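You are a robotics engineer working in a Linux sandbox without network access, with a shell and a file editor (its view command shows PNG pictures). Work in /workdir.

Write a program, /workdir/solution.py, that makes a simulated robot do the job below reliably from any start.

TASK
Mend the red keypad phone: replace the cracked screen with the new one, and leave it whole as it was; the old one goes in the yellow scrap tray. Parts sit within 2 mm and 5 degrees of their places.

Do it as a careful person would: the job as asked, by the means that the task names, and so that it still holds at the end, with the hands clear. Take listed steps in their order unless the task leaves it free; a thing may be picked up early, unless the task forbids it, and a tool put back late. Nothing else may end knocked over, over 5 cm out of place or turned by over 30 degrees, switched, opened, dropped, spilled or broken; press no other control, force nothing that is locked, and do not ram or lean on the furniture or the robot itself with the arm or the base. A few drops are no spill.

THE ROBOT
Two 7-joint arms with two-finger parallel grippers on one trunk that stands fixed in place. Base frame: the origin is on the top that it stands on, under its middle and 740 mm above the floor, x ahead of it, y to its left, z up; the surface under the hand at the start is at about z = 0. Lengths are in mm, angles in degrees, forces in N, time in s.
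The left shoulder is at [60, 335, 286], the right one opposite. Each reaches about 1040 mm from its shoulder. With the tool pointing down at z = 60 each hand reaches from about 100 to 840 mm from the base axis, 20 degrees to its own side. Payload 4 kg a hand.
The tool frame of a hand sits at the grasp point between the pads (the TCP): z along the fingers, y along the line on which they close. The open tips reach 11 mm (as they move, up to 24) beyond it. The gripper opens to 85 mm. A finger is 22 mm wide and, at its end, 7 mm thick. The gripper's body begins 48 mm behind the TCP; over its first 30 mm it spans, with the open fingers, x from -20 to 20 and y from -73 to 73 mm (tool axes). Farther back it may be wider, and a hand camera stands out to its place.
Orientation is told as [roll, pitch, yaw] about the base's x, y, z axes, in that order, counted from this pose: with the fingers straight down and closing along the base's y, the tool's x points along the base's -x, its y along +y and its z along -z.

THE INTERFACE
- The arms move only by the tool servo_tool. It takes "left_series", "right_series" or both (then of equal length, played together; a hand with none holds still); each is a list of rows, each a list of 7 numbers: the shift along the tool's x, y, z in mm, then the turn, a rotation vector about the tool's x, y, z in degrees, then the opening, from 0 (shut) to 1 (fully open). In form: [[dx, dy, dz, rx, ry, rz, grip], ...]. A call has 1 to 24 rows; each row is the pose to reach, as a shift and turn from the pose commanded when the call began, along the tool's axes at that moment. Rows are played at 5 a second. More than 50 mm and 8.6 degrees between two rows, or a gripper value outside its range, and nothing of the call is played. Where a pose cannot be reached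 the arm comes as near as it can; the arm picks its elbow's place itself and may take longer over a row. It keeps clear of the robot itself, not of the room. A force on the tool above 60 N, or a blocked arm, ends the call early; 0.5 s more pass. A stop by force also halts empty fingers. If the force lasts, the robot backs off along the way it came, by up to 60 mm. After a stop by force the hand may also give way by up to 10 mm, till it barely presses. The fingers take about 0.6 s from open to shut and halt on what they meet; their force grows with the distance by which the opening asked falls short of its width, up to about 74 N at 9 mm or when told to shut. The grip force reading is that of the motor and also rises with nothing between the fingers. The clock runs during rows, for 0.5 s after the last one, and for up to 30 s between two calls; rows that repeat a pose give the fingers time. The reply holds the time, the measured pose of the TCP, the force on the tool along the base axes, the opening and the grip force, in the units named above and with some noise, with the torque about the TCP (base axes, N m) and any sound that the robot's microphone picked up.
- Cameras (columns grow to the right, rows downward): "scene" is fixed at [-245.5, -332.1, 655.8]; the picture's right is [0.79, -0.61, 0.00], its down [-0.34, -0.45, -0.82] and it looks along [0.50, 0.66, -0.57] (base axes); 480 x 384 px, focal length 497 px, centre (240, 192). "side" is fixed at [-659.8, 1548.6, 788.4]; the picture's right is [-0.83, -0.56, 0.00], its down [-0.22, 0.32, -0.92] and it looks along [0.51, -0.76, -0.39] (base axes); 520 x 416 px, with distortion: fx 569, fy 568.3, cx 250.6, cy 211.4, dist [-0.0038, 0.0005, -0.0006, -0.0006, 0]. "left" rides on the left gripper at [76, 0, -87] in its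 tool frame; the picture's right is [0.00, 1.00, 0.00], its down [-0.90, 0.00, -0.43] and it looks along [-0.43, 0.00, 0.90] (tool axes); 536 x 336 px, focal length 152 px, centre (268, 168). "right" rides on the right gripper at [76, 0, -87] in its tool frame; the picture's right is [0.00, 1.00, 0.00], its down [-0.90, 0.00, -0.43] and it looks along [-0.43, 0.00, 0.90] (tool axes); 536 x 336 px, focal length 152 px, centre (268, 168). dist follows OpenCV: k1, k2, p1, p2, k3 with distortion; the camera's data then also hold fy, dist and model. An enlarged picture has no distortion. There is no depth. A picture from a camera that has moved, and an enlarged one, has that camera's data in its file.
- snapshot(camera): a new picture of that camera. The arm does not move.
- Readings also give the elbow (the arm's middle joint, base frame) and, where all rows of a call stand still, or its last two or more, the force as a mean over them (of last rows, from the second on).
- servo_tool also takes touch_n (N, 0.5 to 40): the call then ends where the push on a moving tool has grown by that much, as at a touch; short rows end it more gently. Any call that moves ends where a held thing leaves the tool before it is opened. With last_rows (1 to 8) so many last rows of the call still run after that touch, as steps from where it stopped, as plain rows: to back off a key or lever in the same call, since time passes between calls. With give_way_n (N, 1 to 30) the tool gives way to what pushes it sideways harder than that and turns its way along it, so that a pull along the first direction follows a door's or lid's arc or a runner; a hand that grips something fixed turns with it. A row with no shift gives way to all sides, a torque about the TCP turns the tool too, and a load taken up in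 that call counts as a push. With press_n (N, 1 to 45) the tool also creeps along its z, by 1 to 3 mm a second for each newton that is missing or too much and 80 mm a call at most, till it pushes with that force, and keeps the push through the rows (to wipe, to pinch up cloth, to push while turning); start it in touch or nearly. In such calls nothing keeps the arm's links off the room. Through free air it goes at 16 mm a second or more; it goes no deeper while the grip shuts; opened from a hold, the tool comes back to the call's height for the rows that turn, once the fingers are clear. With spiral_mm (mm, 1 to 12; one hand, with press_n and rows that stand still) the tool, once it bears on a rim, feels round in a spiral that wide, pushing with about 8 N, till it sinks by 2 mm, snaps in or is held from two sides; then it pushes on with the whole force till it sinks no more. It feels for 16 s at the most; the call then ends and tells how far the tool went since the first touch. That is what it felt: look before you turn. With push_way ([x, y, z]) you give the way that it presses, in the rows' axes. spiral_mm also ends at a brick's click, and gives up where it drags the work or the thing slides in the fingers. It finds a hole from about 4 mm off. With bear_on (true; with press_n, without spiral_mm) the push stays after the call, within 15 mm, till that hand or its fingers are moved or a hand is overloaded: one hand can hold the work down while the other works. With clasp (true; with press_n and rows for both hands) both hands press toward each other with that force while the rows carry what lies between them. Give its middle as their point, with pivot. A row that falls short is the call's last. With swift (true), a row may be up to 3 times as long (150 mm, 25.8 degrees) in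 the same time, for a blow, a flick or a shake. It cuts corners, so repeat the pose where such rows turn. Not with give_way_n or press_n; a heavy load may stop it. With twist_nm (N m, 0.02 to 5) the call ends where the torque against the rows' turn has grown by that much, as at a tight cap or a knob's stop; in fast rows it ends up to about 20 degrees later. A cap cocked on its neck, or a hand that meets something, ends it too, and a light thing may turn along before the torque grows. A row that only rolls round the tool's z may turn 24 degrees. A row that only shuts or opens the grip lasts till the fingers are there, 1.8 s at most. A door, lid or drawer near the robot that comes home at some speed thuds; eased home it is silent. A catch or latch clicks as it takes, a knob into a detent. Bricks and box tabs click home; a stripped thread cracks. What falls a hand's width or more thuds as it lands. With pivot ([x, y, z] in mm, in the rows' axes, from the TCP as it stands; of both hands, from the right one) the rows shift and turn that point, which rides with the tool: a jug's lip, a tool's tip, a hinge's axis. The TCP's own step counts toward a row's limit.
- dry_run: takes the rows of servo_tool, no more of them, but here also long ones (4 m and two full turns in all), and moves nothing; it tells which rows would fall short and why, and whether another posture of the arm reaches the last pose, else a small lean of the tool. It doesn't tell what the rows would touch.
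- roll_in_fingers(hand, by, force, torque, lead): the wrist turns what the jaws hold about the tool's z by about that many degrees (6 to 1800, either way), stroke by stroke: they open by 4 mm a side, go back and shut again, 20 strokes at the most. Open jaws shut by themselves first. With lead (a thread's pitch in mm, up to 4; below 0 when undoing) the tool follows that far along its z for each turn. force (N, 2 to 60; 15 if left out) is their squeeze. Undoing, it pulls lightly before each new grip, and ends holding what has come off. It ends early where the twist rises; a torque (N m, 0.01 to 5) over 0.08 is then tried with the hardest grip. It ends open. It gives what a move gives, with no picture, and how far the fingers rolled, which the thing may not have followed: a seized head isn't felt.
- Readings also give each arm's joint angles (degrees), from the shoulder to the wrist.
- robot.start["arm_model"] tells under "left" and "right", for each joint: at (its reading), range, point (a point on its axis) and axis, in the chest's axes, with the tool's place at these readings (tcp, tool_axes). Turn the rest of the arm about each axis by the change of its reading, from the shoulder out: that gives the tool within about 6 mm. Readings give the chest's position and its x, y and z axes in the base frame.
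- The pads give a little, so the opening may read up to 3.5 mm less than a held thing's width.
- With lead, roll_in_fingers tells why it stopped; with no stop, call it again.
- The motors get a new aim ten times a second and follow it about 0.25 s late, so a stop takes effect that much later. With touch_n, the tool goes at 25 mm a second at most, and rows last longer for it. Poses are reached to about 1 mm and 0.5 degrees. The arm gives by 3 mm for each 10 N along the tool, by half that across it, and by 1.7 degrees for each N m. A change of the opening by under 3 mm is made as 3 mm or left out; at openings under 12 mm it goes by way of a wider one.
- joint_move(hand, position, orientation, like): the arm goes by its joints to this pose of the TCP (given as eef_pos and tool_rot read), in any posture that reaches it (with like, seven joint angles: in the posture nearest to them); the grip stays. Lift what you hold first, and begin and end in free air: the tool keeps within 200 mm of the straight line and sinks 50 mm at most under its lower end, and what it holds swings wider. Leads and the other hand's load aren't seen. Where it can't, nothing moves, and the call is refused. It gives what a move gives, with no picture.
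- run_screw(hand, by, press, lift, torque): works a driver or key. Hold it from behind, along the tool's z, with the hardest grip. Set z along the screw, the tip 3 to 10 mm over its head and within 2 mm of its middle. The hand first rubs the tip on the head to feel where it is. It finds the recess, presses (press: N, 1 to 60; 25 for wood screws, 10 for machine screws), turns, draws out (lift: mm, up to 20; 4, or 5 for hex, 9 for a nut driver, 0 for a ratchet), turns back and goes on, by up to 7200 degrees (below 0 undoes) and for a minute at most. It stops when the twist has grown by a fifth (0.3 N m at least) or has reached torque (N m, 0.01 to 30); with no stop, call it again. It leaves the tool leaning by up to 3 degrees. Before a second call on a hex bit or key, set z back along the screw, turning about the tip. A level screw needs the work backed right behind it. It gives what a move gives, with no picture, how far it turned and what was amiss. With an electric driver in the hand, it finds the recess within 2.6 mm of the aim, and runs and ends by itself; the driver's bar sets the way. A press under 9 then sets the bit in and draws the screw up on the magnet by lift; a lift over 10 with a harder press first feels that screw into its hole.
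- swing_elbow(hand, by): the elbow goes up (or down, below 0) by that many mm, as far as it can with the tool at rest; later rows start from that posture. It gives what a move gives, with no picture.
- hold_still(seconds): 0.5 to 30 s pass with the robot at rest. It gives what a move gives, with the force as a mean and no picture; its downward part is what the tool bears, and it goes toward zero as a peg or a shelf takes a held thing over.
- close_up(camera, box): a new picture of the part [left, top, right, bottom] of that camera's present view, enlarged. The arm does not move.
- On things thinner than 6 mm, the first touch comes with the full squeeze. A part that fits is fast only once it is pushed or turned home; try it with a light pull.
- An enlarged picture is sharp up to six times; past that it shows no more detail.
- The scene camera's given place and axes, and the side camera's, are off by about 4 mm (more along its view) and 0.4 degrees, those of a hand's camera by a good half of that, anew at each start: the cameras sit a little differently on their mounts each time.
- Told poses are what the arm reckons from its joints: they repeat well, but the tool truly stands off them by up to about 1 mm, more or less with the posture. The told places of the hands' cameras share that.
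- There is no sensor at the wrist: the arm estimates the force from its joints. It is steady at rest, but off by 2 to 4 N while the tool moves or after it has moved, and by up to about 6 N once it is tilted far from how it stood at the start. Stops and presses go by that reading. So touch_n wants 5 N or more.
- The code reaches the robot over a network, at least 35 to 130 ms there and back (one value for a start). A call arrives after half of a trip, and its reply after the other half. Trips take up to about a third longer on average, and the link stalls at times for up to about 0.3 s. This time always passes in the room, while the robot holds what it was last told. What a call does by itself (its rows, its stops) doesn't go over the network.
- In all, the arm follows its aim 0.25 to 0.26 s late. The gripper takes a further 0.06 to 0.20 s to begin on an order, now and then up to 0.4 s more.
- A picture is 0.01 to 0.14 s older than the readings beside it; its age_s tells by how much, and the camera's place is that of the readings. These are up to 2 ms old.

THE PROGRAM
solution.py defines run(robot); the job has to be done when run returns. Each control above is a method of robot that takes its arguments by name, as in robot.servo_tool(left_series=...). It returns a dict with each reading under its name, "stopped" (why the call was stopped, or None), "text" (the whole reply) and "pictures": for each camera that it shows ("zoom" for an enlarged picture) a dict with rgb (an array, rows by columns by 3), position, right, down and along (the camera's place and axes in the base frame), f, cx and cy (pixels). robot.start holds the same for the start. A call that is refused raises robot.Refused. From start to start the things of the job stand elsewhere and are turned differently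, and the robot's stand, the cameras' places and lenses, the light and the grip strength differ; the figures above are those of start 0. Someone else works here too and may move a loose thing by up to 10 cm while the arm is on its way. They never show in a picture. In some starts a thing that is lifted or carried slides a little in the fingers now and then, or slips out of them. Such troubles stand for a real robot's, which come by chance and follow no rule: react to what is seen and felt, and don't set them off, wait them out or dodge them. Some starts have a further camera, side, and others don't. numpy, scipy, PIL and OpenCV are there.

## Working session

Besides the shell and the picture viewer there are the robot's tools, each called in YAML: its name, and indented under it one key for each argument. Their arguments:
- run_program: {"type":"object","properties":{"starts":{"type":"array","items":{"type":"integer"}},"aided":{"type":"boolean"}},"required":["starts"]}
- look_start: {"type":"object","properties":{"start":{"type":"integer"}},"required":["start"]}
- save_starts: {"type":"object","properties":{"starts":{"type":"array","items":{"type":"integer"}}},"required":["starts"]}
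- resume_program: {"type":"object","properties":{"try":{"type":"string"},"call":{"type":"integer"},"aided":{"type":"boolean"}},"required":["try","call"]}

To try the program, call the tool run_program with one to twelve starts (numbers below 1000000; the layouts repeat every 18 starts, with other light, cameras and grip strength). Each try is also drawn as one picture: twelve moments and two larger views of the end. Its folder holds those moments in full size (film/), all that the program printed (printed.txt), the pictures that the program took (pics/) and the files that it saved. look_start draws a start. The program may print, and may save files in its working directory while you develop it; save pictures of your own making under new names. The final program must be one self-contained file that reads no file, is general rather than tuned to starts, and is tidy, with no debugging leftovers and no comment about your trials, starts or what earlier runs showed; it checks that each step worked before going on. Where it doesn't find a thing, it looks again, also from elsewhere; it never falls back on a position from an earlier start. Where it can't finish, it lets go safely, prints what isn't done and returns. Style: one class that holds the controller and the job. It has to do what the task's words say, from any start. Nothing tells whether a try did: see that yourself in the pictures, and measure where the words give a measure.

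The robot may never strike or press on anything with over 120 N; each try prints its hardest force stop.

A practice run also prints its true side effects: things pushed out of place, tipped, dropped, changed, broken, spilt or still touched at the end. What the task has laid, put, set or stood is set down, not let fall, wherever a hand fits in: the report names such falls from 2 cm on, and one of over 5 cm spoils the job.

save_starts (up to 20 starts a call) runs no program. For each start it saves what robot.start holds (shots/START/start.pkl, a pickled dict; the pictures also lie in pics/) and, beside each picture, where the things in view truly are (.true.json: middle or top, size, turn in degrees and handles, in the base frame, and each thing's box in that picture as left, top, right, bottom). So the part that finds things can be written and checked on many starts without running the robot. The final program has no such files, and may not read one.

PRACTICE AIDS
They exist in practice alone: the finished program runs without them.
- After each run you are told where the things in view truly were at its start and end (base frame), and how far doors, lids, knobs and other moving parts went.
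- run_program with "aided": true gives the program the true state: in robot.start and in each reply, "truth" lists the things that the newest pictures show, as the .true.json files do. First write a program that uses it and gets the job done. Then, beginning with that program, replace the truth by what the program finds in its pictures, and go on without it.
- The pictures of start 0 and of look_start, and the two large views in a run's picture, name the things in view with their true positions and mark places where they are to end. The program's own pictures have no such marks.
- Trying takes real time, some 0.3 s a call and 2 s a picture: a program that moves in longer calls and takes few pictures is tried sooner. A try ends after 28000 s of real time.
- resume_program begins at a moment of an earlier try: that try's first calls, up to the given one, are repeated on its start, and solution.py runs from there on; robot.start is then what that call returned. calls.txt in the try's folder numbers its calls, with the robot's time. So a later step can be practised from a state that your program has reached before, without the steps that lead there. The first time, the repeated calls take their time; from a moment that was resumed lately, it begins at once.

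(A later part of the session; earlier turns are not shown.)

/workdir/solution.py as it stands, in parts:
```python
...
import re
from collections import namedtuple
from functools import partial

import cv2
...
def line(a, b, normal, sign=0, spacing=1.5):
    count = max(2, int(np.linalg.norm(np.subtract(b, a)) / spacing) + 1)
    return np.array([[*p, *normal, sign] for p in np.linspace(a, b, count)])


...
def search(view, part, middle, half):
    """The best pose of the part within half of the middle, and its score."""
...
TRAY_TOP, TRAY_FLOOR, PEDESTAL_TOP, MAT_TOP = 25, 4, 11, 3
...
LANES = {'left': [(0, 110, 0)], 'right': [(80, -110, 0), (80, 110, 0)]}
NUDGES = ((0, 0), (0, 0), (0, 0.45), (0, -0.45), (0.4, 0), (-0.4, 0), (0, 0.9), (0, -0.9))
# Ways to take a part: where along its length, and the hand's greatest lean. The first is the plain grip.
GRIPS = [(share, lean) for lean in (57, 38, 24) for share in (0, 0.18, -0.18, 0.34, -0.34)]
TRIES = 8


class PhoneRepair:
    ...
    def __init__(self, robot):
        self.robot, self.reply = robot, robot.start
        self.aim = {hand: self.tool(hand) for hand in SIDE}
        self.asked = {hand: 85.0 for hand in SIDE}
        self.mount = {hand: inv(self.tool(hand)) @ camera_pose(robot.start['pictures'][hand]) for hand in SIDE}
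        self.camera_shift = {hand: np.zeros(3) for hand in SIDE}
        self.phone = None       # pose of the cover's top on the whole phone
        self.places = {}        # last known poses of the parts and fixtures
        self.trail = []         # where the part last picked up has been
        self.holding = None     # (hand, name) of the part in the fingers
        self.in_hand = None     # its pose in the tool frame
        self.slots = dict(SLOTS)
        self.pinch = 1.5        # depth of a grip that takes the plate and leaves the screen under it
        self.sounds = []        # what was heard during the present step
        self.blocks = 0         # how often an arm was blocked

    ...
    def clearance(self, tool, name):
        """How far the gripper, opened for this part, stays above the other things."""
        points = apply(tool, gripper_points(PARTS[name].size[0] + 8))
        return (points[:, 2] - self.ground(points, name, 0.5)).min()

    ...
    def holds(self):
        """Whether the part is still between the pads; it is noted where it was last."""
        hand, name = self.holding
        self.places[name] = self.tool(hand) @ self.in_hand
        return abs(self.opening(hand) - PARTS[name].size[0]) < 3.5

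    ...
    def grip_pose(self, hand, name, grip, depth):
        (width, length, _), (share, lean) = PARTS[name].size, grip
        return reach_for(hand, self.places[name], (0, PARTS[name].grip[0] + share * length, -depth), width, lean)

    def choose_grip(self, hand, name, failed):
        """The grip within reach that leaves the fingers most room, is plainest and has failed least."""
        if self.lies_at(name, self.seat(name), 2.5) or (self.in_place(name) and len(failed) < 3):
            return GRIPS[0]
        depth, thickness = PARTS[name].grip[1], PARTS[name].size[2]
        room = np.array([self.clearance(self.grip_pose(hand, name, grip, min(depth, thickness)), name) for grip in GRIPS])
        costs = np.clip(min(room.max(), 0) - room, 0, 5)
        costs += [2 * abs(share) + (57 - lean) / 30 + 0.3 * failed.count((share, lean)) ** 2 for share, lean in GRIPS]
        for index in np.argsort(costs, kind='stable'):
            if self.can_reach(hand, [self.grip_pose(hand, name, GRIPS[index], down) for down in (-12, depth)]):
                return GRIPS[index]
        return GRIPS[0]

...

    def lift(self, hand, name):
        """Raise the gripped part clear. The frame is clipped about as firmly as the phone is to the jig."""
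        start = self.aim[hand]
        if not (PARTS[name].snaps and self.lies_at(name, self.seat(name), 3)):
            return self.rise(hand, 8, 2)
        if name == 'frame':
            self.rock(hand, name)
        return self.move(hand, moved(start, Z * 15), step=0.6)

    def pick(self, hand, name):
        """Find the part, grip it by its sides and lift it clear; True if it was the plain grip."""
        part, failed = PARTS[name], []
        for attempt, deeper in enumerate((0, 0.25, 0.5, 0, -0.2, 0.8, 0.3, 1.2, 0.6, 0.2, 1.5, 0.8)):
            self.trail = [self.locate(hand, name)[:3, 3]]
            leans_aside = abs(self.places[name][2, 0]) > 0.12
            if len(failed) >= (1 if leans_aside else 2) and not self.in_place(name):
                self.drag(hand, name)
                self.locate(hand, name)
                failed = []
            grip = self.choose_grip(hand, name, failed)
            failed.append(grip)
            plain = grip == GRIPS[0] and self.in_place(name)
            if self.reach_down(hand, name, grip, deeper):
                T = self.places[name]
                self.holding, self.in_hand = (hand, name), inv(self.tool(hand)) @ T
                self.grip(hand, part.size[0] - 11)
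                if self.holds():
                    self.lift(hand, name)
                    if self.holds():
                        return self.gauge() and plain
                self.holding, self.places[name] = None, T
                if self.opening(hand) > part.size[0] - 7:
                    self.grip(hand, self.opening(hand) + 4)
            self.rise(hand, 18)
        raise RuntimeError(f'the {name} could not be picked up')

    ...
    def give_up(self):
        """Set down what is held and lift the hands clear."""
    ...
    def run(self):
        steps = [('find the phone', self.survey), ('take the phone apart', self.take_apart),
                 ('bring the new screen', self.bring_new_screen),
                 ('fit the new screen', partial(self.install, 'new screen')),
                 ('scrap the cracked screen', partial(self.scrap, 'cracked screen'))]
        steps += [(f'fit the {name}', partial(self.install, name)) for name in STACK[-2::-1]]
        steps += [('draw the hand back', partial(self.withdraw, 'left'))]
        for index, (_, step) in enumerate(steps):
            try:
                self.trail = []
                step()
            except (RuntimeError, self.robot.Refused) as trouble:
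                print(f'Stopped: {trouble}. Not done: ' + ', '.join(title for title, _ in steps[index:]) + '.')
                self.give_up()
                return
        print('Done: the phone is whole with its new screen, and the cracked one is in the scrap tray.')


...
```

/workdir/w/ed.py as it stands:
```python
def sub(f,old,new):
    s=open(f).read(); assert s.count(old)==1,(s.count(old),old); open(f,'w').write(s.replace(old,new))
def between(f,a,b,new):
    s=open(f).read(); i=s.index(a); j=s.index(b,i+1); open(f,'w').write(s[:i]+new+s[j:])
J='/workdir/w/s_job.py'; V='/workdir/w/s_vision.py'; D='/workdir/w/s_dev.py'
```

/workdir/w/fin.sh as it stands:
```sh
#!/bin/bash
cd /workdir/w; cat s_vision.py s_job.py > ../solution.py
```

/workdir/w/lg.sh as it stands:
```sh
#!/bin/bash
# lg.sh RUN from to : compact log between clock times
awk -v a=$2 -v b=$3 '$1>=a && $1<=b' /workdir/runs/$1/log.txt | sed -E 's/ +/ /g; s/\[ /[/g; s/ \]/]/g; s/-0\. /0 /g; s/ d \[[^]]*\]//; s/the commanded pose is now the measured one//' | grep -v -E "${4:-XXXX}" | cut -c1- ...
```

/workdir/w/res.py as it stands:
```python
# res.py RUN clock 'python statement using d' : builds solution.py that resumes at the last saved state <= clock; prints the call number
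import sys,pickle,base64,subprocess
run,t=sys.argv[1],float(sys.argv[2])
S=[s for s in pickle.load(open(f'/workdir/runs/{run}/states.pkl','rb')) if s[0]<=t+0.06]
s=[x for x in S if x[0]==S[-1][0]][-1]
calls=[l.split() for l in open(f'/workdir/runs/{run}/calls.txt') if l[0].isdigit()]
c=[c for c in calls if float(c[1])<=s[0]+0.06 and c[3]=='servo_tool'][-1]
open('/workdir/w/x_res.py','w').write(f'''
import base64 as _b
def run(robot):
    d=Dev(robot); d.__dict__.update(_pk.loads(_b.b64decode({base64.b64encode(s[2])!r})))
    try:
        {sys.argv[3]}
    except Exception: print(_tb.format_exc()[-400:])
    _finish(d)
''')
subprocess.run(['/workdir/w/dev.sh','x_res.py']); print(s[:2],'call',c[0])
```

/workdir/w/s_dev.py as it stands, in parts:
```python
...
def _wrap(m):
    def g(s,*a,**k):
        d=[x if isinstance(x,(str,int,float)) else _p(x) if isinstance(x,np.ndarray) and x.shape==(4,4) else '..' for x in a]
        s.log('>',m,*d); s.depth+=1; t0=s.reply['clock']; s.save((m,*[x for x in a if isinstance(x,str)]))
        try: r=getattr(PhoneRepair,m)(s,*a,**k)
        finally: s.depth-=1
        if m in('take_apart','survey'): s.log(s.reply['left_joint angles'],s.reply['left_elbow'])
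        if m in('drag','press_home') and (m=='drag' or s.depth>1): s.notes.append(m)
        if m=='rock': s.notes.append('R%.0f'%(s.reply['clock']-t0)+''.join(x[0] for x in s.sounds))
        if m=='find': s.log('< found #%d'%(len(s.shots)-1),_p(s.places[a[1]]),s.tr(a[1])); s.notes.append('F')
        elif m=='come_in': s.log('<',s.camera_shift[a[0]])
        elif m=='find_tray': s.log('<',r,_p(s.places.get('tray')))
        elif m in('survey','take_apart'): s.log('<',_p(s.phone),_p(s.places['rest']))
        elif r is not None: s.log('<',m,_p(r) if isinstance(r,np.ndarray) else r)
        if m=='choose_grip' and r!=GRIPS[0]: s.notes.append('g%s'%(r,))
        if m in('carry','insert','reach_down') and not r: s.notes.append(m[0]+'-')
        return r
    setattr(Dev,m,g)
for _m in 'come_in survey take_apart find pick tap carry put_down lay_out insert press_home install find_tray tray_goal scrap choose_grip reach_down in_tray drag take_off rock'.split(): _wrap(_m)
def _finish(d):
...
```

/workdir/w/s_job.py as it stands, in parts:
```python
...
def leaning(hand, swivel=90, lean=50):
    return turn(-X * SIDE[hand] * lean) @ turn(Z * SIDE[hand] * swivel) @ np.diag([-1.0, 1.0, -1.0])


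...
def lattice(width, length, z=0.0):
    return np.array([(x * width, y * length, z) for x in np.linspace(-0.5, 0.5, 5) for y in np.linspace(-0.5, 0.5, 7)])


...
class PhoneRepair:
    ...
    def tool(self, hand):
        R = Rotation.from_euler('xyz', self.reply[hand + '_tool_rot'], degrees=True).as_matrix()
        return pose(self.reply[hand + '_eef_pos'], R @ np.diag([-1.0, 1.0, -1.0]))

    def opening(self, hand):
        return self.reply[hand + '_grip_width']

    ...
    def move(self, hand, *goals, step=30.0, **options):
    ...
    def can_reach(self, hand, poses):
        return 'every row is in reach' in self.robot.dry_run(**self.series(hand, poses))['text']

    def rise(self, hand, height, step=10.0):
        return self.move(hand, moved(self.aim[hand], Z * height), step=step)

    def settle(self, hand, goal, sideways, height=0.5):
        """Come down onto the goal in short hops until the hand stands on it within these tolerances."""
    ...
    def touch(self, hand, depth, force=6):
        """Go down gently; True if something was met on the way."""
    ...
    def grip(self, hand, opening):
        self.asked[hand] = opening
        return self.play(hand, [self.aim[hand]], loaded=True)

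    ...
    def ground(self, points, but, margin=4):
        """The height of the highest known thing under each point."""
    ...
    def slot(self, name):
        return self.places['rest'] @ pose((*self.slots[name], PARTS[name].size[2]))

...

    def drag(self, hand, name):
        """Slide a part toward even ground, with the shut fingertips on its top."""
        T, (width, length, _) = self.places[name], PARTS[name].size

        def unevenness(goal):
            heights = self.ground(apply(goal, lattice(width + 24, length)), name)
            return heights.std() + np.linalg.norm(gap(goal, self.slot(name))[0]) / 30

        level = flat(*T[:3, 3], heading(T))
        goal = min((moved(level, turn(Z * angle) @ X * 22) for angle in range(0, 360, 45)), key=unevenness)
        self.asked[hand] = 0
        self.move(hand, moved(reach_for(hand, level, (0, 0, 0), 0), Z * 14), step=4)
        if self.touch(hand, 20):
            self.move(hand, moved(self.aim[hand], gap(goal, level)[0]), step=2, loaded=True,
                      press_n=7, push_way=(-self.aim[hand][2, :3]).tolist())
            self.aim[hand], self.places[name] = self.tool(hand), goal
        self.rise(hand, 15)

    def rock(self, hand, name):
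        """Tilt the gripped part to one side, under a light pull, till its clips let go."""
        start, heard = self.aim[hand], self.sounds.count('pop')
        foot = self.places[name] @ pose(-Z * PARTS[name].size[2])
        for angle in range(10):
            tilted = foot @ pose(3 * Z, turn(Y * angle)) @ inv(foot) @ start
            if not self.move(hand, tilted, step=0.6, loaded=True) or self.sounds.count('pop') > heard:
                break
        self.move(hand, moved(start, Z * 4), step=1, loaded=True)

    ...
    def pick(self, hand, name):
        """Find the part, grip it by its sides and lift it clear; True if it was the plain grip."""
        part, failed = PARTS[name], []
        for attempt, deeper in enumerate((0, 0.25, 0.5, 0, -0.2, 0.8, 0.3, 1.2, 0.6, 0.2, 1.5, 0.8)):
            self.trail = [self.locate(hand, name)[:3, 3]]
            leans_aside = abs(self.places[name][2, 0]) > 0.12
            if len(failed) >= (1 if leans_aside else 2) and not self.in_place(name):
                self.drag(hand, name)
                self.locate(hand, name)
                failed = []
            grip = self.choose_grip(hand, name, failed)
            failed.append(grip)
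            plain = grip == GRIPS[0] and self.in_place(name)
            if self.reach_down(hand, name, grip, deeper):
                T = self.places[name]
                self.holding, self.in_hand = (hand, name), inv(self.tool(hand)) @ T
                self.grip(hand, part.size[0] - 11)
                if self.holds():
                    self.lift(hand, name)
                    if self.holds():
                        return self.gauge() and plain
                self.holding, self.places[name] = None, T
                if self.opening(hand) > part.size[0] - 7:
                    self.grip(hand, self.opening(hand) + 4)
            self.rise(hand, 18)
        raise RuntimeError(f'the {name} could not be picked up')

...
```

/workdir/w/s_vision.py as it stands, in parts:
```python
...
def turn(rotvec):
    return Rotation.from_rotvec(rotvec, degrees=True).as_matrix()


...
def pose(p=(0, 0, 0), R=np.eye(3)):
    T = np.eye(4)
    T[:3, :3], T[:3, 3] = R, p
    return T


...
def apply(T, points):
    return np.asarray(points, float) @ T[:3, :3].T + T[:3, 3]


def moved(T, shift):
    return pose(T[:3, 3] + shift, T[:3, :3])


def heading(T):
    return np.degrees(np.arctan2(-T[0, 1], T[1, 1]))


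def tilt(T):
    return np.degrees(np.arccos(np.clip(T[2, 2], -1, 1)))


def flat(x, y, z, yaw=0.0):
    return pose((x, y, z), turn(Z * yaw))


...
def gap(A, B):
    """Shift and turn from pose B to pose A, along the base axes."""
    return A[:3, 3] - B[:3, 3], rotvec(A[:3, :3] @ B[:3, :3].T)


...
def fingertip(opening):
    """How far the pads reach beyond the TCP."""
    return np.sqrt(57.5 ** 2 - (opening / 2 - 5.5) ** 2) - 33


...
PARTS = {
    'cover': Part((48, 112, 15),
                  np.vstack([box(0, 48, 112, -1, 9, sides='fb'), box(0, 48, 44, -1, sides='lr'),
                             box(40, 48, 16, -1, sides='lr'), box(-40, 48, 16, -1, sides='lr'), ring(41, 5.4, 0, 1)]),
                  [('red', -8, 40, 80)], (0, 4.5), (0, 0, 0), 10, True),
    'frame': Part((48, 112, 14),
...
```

```bash
cd /workdir/runs; for r in 048_* 049_* 046_start11 046_start14 045_*; do grep -A4 "held thing" $r/log.txt | grep -E "held thing|found|measure #" | sed -E 's/ +/ /g; s/\[ /[/g; s/stopped in row.*measured one \[\]/SLIP/; s/ free.*//; s/goal.*//' | tr '\n' ' ' | sed "s/^/$r /" | cut -c1-420; done 2>/dev/null | grep SLIP
```

```text
048_start19  121.7 !! left SLIP [174.3 444.1 55.2]   125.3 < found #22 [175.52 431.61 7.31] r[-23.88 0.84 -5.03]   284.5 !! left SLIP [176.9 490.7 47.3]   288.3 < found #50 [179.22 499.4 16.49] r[0. 0. 0.5]  
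048_start26  248.7 !! left SLIP [184.5 597.9 36.3]   250.4 measure #45 plate [190.46 585.86 12.52] r[0. 0. -1.43]  251.3 measure #46 plate [190.67 586.05 12.52] r[0. -0. -1.44] 
048_start27  290.8 !! left SLIP [174.8 422.8 55.1]   294.3 < found #50 [176.62 439.05 4.6 ] r[-15.23 0.62 -0.22]  
048_start28  33.8 !! left SLIP [171.6 459.1 69.8]   37.8 < found #7 [153.48 429.41 29.07] r[-9.34 -1.75 20.22]   108.5 !! left SLIP [216.6 516.9 41.9]   112.0 < found #20 [216.8 493.22 12.83] r[0. 0. 1.03]  
049_start32  86.4 !! left SLIP [174.3 422.3 55. ]   89.7 < found #17 [149.42 416.69 15.77] r[-18.48 -5.16 36.82]  
049_start37  238.2 !! right SLIP [256.6 326. 34.1]   241.9 < found #45 [258.78 358.52 4.41] r[0. 0. 8.72]  
049_start38  198.7 !! left SLIP [175. 377.4 46.6]   247.1 !! right SLIP [258. 277.6 31. ]   250.6 < found #47 [268.35 295.52 5.8 ] r[0. 0. 24.14]  
046_start11  398.7 !! left SLIP [173.5 432.8 54.5]   402.2 < found #67 [175.18 451.12 1.86] r[5.68 -1.71 4.73] true [175.0, 451.0, 3.0] 4.0 5  476.9 !! left SLIP [241.8 546.2 42.3]   480.4 < found #81 [227.53 517.01 11.01] r[0. 0. 15.17] true [227.0, 517.0, 12.0] 15.0 0  548.5 !! left SLIP [174.9 358.9 56.1]   551.8 < found #92 [173.97 377.85 31.56] r[-6.09 -1.63 0.55] true [174.0, 377.0, 26.0] 0.0 6 
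046_start14  151.9 !! left SLIP [175.8 459.8 49.5]   159.2 < found #28 [176.84 426.81 6.69] r[0. 0. -0.61] true [175.0, 425.0, 7.0] -1.0 0 
045_start0  118.9 !! left SLIP [175.2 375.6 61.5]   119.7 measure #21 plate [175.17 365.27 21.33] r[0. -0. 0.29] 
045_start14  455.4 !! left SLIP [160.4 474. 68.9]   458.9 < found #80 [154.95 474.26 24.38] r[10.3 -3.52 -3.27] true [153.0, 473.0, 14.0] -3.0 9 
```

```bash
cd /workdir/w; cp s_job.py s_job_048.py; cp s_vision.py s_vision_048.py; python3 - <<'E'
from ed import *
between(J,"    def drag(self, hand, name):","    def rock(self",'''    def take_by_ends(self, hand, name, shift):
        """With the shut fingertips on a short part, take it by its ends and set it over by this shift."""
        _, length, thickness = PARTS[name].size
        top = self.tool(hand)
        low = moved(top, Z * (fingertip(length) - fingertip(0) - 0.75 * thickness))
        self.move(hand, moved(top, Z * 5))
        self.grip(hand, length + 8)
        if self.settle(hand, low, 1, 0.15):
            self.grip(hand, length - 11)
            if abs(self.opening(hand) - length) < 2:
                self.move(hand, *(moved(low, way) for way in (Z * 4, shift + Z * 4, shift + Z)), step=4)
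            self.grip(hand, length + 8)

    def free(self, hand, name):
        """Move a part that the fingers can't get round a little toward even ground, with a level hand."""
        T, (width, length, _) = self.places[name], PARTS[name].size

        def unevenness(goal):
            heights = self.ground(apply(goal, lattice(width + 24, length)), name)
            return heights.std() + np.linalg.norm(gap(goal, self.slot(name))[0]) / 30

        level = flat(*T[:3, 3], heading(T))
        goal = min((moved(level, turn(Z * angle) @ X * 22) for angle in range(0, 360, 45)), key=unevenness)
        shift = gap(goal, level)[0]
        along, across = (level @ pose(Z * (fingertip(0) + 14), leaning(hand, swivel, 0)) for swivel in (90, 0))
        by_ends = length < 60 and tilt(T) < 5 and self.can_reach(hand, [across, moved(across, -Z * 14)])
        self.asked[hand] = 0
        self.move(hand, moved(along, Z * 15), *([moved(across, Z * 15), across] if by_ends else [along]), step=6)
        if self.touch(hand, 20):
            if by_ends:
                self.take_by_ends(hand, name, shift)
            else:
                self.move(hand, moved(self.aim[hand], shift), step=2, loaded=True,
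                          press_n=7, push_way=(-self.aim[hand][2, :3]).tolist())
            self.aim[hand], self.places[name] = self.tool(hand), goal
        self.rise(hand, 30)

''')
sub(J,"self.drag(hand, name)","self.free(hand, name)")
sub(D,"in_tray drag take_off","in_tray free take_by_ends take_off")
sub(D,"if m in('drag','press_home') and (m=='drag' or s.depth>1)","if m in('free','take_by_ends','press_home') and (m!='press_home' or s.depth>1)")
E
grep -n "def reach_for" -A4 s_job.py; python3 res.py 046_start10 198.0 "d.free('left','plate'); d.lay_out('left','plate')"
```

```text
27:def reach_for(hand, T, spot, opening, most=57):
28-    """The tool pose that has the pad corners at this spot of a thing."""
29-    return within_lean(T @ pose(spot, leaning(hand)) @ inv(pad_corner(opening)), opening, min(most, 36), most)
30-
31-
(198.0, ('drag', 'left', 'plate')) call 152
```

resume_program:
  try: "046_start10"
  call: 152
  aided: true

```text
start 10: the program ran to its end; ended at 345 s after 105 calls; force stops 0; side effects: none; picture: runs/050_start10/film.png
truly, at the start (base frame, mm): new screen middle [281.0, 300.0, 13.0], turned -78.0 degrees; red faceplate middle [175.0, 340.0, 19.0], turned -90.0 degrees; inner frame middle [175.0, 340.0, 24.0], turned -90.0 degrees; red battery cover middle [175.0, 340.0, 24.0], turned -90.0 degrees; yellow scrap tray top [80.0, 155.0, 4.0], turned -90.0 degrees; keypad phone leaflet middle [456.0, 223.0, 133.0], turned -85.0 degrees; screen rest middle [276.0, 299.0, 6.0], turned -78.0 degrees; ribbed rest middle [155.0, 540.0, 6.0], turned -90.0 degrees; yellow scrap tray middle [80.0, 155.0, 13.0], turned -90.0 degrees
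truly, at the end (base frame, mm): key mat middle [175.0, 315.0, 19.0], turned -90.0 degrees; new screen middle [281.0, 300.0, 13.0], turned -78.0 degrees; backing plate middle [172.0, 528.0, 18.0], turned -90.0 degrees; keypad battery middle [122.0, 531.0, 23.0], turned -90.0 degrees; red faceplate middle [175.0, 340.0, 19.0], turned -90.0 degrees; keypad board middle [252.0, 554.0, 12.0], turned -90.0 degrees; inner frame middle [122.0, 550.0, 18.0], turned -90.0 degrees; red battery cover middle [51.0, 555.0, 19.0], turned -90.0 degrees; cracked screen middle [175.0, 366.0, 18.0], turned -90.0 degrees; yellow scrap tray top [80.0, 155.0, 4.0], turned -90.0 degrees; ribbed rest middle [155.0, 538.0, 6.0], turned -90.0 degrees; keypad phone leaflet middle [456.0, 223.0, 133.0], turned -85.0 degrees; screen rest middle [276.0, 299.0, 6.0], turned -78.0 degrees; yellow scrap tray middle [80.0, 155.0, 13.0], turned -90.0 degrees
le "solution.py", line 1211, in g
    try: r=getattr(PhoneRepair,m)(s,*a,**k)
           ~~~~~~~~~~~~~~~~~~~~~~^^^^^^^^^^
  File "solution.py", line 824, in pick
    self.trail = [self.locate(hand, name)[:3, 3]]
                  ~~~~~~~~~~~^^^^^^^^^^^^
  File "solution.py", line 678, in locate
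    raise RuntimeError(f'the {name} was not seen clearly')
RuntimeError: the plate was not seen clearly

344.6 take_by_ends free F g(0, 24) r- g(0, 24) r- take_by_ends free F g(0, 24) r- g(0, 24) take_by_ends free F g(-0.34, 57) r- F F F
```

```bash
cd /workdir/w; ./lg.sh 050_start10 198 345 'choose_grip left|> reach_down' | head -64
```

```text
 198.0 > free left plate
 206.9 touch 20.0 True [-0.2 0.3 -14.1] [0.1 0.01 0.1]
 206.9 > take_by_ends left plate ..
 210.2 settle [0.4 -0.5 -0.14] [0. 0. -0.1] 1s
 213.9 > lay_out left plate
 213.9 > pick left plate
 219.2 measure #0 plate None free 0.20 dz -0.5 d None true [172.0, 534.0, 12.0] 0.0 0 w 44.3
 219.2 > find left plate ..
 221.3 < found #1 [171.31 535.27 13.68] r[0. 0. 0.07] true [172.0, 534.0, 12.0] 0.0 0
 224.8 measure #2 plate [171.49 534.64 12.52] r[0. 0 0.06] free 0.99 dz -1.1 true [172.0, 534.0, 12.0] 0.0 0 w 44.3
 224.8 < choose_grip (0, 24)
 228.0 settle [0.11 0.12 0.24] [0 0.09 0.1] 1s
 229.4 touch 9.8 True [0.3 0. -0.4] [0 0.09 -0.04]
 229.4 < reach_down False
 232.0 measure #3 plate [171.59 534.64 12.52] r[0. 0 0.01] free 0.96 dz -0.9 true [172.0, 534.0, 12.0] 0.0 0 w 44.3
 232.0 < choose_grip (0, 24)
 235.1 settle [0.61 -0.09 0.14] [-0.2 0.18 0.1] 1s
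 236.4 touch 10.3 True [-0.1 0. -0.2] [0 0.09 -0.04]
 236.4 < reach_down False
 238.9 measure #4 plate [171.34 534.43 12.52] r[0. 0 0.08] free 0.97 dz -1.1 true [172.0, 534.0, 12.0] 0.0 0 w 44.3
 238.9 > free left plate
 247.6 touch 20.0 True [0.2 0.2 -14.7] [0. 0. 0.]
 247.6 > take_by_ends left plate ..
 251.0 settle [0.2 0.3 -0.04] [0. 0. 0.] 1s
 260.3 measure #5 plate None free 0.17 dz -0.5 d None true [172.0, 532.0, 12.0] 0.0 0 w 44.3
 260.3 > find left plate ..
 262.4 < found #6 [171.91 533.41 14.24] r[0. 0. -0.61] true [172.0, 532.0, 12.0] 0.0 0
 265.9 measure #7 plate [171.75 532.71 12.52] r[0. 0 -0.55] free 0.98 dz -1.1 true [172.0, 532.0, 12.0] 0.0 0 w 44.6
 265.9 < choose_grip (0, 24)
 269.1 settle [0.35 -0.16 0.34] [-0.1 -0.27 -0.33] 1s
 270.5 touch 10.8 True [-0.4 0.2 -0.2] [0. 0.27 0.18]
 270.5 < reach_down False
 273.0 measure #8 plate [171.97 532.4 12.52] r[0. 0 -0.42] free 0.97 dz -1.1 true [172.0, 532.0, 12.0] 0.0 0 w 44.6
 273.0 < choose_grip (0, 24)
 276.3 settle [0.43 0.36 0.44] [-0.1 0. 0.02] 1s
 278.1 touch 9.8 True [0.3 0.1 -6.4] [0. 0. 0.]
 278.1 < reach_down True
 282.0 measure #9 plate [171.9 532.43 12.52] r[0. 0 -0.09] free 0.98 dz -1.0 true [172.0, 532.0, 12.0] 0.0 0 w 43.9
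 282.0 > free left plate
 290.8 touch 20.0 True [0.1 0.9 -14.4] [-0.5 0.2 -0.1]
 290.8 > take_by_ends left plate ..
 294.4 settle [0.2 0. -0.04] [0 -0.1 -0.3] 1s
 303.4 measure #10 plate None free 0.04 dz -5.5 d None true [172.0, 528.0, 18.0] 0.0 38 w 43.6
 303.4 > find left plate ..
 305.4 < found #11 [117.9 521.14 12.4] r[-4.65 -5.17 1.45] true [172.0, 528.0, 18.0] 0.0 38
 312.3 measure #12 plate [122.37 524.39 16.93] r[-2.98 2.76 -1.05] free 0.70 dz 0.0 true [172.0, 528.0, 18.0] 0.0 38 w 44.3
 314.0 measure #13 plate [122.38 524.33 16.31] r[-4.29 -2.25 0.13] free 0.69 dz 0.0 true [172.0, 528.0, 18.0] 0.0 38 w 44.3
 314.0 < choose_grip (-0.34, 57)
 318.1 settle [0.25 0.03 -0.06] [-0.18 -0.14 0.02] 2s
 320.3 touch 14.9 True [-0.6 -0.1 -7.7] [-0.09 0.12 -0.06]
 320.3 < reach_down False
 322.4 measure #14 plate None free 0.64 dz 0.1 d None true [172.0, 528.0, 18.0] 0.0 39 w 44.3
 322.4 > find left plate ..
 324.5 < found #15 [122.07 522.08 10.] r[-11.89 11.86 -1.95] true [172.0, 528.0, 18.0] 0.0 39
 330.9 measure #16 plate [121.68 524.67 18.3] r[-0.76 -0.94 -0.06] free 0.66 dz -0.7 true [172.0, 528.0, 18.0] 0.0 39 w 44.3
 332.6 measure #17 plate None free 0.64 dz -2.1 d None true [172.0, 528.0, 18.0] 0.0 39 w 44.3
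 332.6 > find left plate ..
 334.7 < found #18 [122.22 521.83 9.4] r[-12.51 11.11 -1.98] true [172.0, 528.0, 18.0] 0.0 39
 340.9 measure #19 plate [121.69 524.21 17.98] r[-1.39 -1.52 0.22] free 0.68 dz -0.1 true [172.0, 528.0, 18.0] 0.0 39 w 44.6
 342.5 measure #20 plate None free 0.63 dz -1.4 d None true [172.0, 528.0, 18.0] 0.0 39 w 44.6
 342.5 > find left plate ..
 344.6 < found #21 [122.31 521.59 9.09] r[-11.72 11.48 -1.75] true [172.0, 528.0, 18.0] 0.0 39
```

```bash
cd /workdir/w; cp s_job.py s_job_ends.py; cp s_job_048.py s_job.py; python3 - <<'E'
from ed import *
sub(D,"in_tray free take_by_ends take_off","in_tray drag take_off")
sub(D,"if m in('free','take_by_ends','press_home') and (m!='press_home' or s.depth>1)","if m in('drag','press_home') and (m=='drag' or s.depth>1)")
E
awk 'length>120 {print FILENAME": "FNR": "$0}' s_vision.py s_job.py; sed -n 286,296p s_job.py; python3 -m pyflakes --version; python3 -m pycodestyle --version
```

```text
s_vision.py: 129:                   [('green', 4, 34, 22), ('green', -42, 34, 12), ('grey', 30, 22, 22)], (0, 3.3), (0, 0, -9.2), 3.5, True),
s_vision.py: 322:             corners = apply(T, [(i * width / 2, y + j * length / 2, 0) for i, j in ((-1, -1), (1, -1), (1, 1), (-1, 1))])
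s_vision.py: 372:         edges += [line((inner, -2, 0), (inner, -32, 0), side * X, 1), line((outer, -12, 0), (outer, -32, 0), side * X, -1),
s_job.py: 355:         room = np.array([self.clearance(self.grip_pose(hand, name, grip, min(depth, thickness)), name) for grip in GRIPS])
s_job.py: 693:         goals = [flat(*self.places['tray'][:2, 3], TRAY_FLOOR + PARTS[name].size[2], yaw) for yaw in (35, 55, 15, 75, 0)]
            self.places[name] = T
            if np.linalg.norm(gap(T, guess)[0]) < 4:
                break
        return True

    def locate(self, hand, name):
        """Hover above the part, wherever it has got to."""
        for _ in range(3):
            if self.hover(hand, name):
                return self.places[name]
            self.find(hand, name, [self.places[name][:3, 3]] + self.trail[::-1])
python3.13: No module named pyflakes
python3.13: No module named pycodestyle
```

```bash
cd /workdir/w; python3 - <<'E'
from ed import *
sub(V,"""                  [('green', 4, 34, 22), ('green', -42, 34, 12), ('grey', 30, 22, 22)], (0, 3.3), (0, 0, -9.2), 3.5, True),
""","""                  [('green', 4, 34, 22), ('green', -42, 34, 12), ('grey', 30, 22, 22)],
                  (0, 3.3), (0, 0, -9.2), 3.5, True),
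""")
sub(V,"""            corners = apply(T, [(i * width / 2, y + j * length / 2, 0) for i, j in ((-1, -1), (1, -1), (1, 1), (-1, 1))])
""","""            corners = apply(T, [(i * width / 2, y + j * length / 2, 0)
                                for i, j in ((-1, -1), (1, -1), (1, 1), (-1, 1))])
""")
sub(V,"""        edges += [line((inner, -2, 0), (inner, -32, 0), side * X, 1), line((outer, -12, 0), (outer, -32, 0), side * X, -1),
""","""        edges += [line((inner, -2, 0), (inner, -32, 0), side * X, 1),
                  line((outer, -12, 0), (outer, -32, 0), side * X, -1),
""")
sub(J,"""        depth, thickness = PARTS[name].grip[1], PARTS[name].size[2]
        room = np.array([self.clearance(self.grip_pose(hand, name, grip, min(depth, thickness)), name) for grip in GRIPS])
""","""        depth, thickness = PARTS[name].grip[1], PARTS[name].size[2]
        room = np.array([self.clearance(self.grip_pose(hand, name, grip, min(depth, thickness)), name)
                         for grip in GRIPS])
""")
sub(J,"""        goals = [flat(*self.places['tray'][:2, 3], TRAY_FLOOR + PARTS[name].size[2], yaw) for yaw in (35, 55, 15, 75, 0)]
""","""        height = TRAY_FLOOR + PARTS[name].size[2]
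        goals = [flat(*self.places['tray'][:2, 3], height, yaw) for yaw in (35, 55, 15, 75, 0)]
""")
sub(J,"""        self.places = {}        # last known poses""","""        self.places = {}        # last known poses""")
sub(J,"""                print(f'Stopped: {trouble}. Not done: ' + ', '.join(title for title, _ in steps[index:]) + '.')
                self.give_up()
                return
""","""                print(f'Stopped: {trouble}. Not done: ' + ', '.join(title for title, _ in steps[index:]) + '.')
                with suppress(RuntimeError, self.robot.Refused):
                    self.give_up()
                return
""")
sub(V,"from collections import namedtuple\n","from collections import namedtuple\nfrom contextlib import suppress\n")
sub(J,'''    def lift(self, hand, name):
        """Raise the gripped part clear. The frame is clipped about as firmly as the phone is to the jig."""''','''    def lift(self, hand, name):
        """Raise the gripped part clear. The frame is rocked loose first, so that the phone stays in the jig."""''')
E
./fin.sh; cd ..; awk 'length>120' solution.py | wc -l; wc -l solution.py; python3 - <<'E'
import ast,re
s=open('/workdir/solution.py').read(); t=ast.parse(s)
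names=[n.name for n in ast.walk(t) if isinstance(n,ast.FunctionDef)]+[x.id for n in t.body if isinstance(n,ast.Assign) for g in n.targets for x in ast.walk(g) if isinstance(x,ast.Name)]
print('unused',[n for n in names if len(re.findall(r'\b'+n+r'\b',s))<2])
print('classes',[n.name for n in t.body if isinstance(n,ast.ClassDef)])
print([l for l in s.split('\n') if re.search(r'open\(|pickle|truth|debug|TODO|print\(',l)])
for f in ast.walk(t):
    if isinstance(f,ast.FunctionDef):
        st={n.id for n in ast.walk(f) if isinstance(n,ast.Name) and isinstance(n.ctx,ast.Store)}|{a.arg for a in f.args.args}
        ld={n.id for n in ast.walk(f) if isinstance(n,ast.Name) and isinstance(n.ctx,ast.Load)}
        if st-ld-{'_'}: print(f.name,st-ld-{'_'})
E
grep -n "#" solution.py | grep -v -- "--------" | cut -c1-150
```

```text
0
1140 solution.py
unused ['__init__']
classes ['PhoneRepair']
["                print(f'Stopped: {trouble}. Not done: ' + ', '.join(title for title, _ in steps[index:]) + '.')", "        print('Done: the phone is whole with its new screen, and the cracked one is in the scrap tray.')"]
pick {'attempt'}
give_up {'name'}
92:# An edge point is (x, y, z, outward normal, sign); sign is +1 where it is brighter outside,
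93:# -1 where it is darker outside and 0 where that depends on the background.
112:# size: width, length, thickness; patches: (colour, y, width, length) areas on the top face;
113:# grip: y of the pad corners and their depth under the top; seat: its place from the cover's top;
114:# rim: how far above its seat it stands when it hangs on the guides; snaps: whether it clicks in.
145:# A view is a picture's dict, with the camera's place corrected and the hand's pose and opening added.
391:# Tool place, swivel and lean by which each hand comes from its start to its lookout over the bench.
434:# Where the parts are laid out, from the middle of the rest.
437:# Points, from the phone, by which the hands pass the jig and the robot's own column.
440:# Ways to take a part: where along its length, and the hand's greatest lean. The first is the plain grip.
454:        self.phone = None       # pose of the cover's top on the whole phone
455:        self.places = {}        # last known poses of the parts and fixtures
456:        self.trail = []         # where the part last picked up has been
457:        self.holding = None     # (hand, name) of the part in the fingers
458:        self.in_hand = None     # its pose in the tool frame
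460:        self.pinch = 1.5        # depth of a grip that takes the plate and leaves the screen under it
461:        self.sounds = []        # what was heard during the present step
462:        self.blocks = 0         # how often an arm was blocked
```

```bash
cd /workdir/w; python3 - <<'E'
from ed import *
sub(J,"        for attempt, deeper in enumerate((0, 0.25, 0.5, 0, -0.2, 0.8, 0.3, 1.2, 0.6, 0.2, 1.5, 0.8)):\n","        for deeper in DEEPER:\n")
sub(J,"TRIES = 8\n","# How much deeper than usual the fingers reach at each attempt to pick a part up.\nDEEPER = (0, 0.25, 0.5, 0, -0.2, 0.8, 0.3, 1.2, 0.6, 0.2, 1.5, 0.8)\nTRIES = 8\n")
sub(J,"""            hand, name = self.holding
            if self.holds():
                self.touch(hand, max(5""","""            hand = self.holding[0]
            if self.holds():
                self.touch(hand, max(5""")
sub(J,"NUDGES = (","# Where round its seat a part is tried, in turn, till it goes in.\nNUDGES = (")
E
./fin.sh; cd ..; python3 -c "import solution; print(solution.run)"; rm -rf __pycache__; cp solution.py w/final_v1.py
```

```text
<function run at 0x7fd877ab1300>
```

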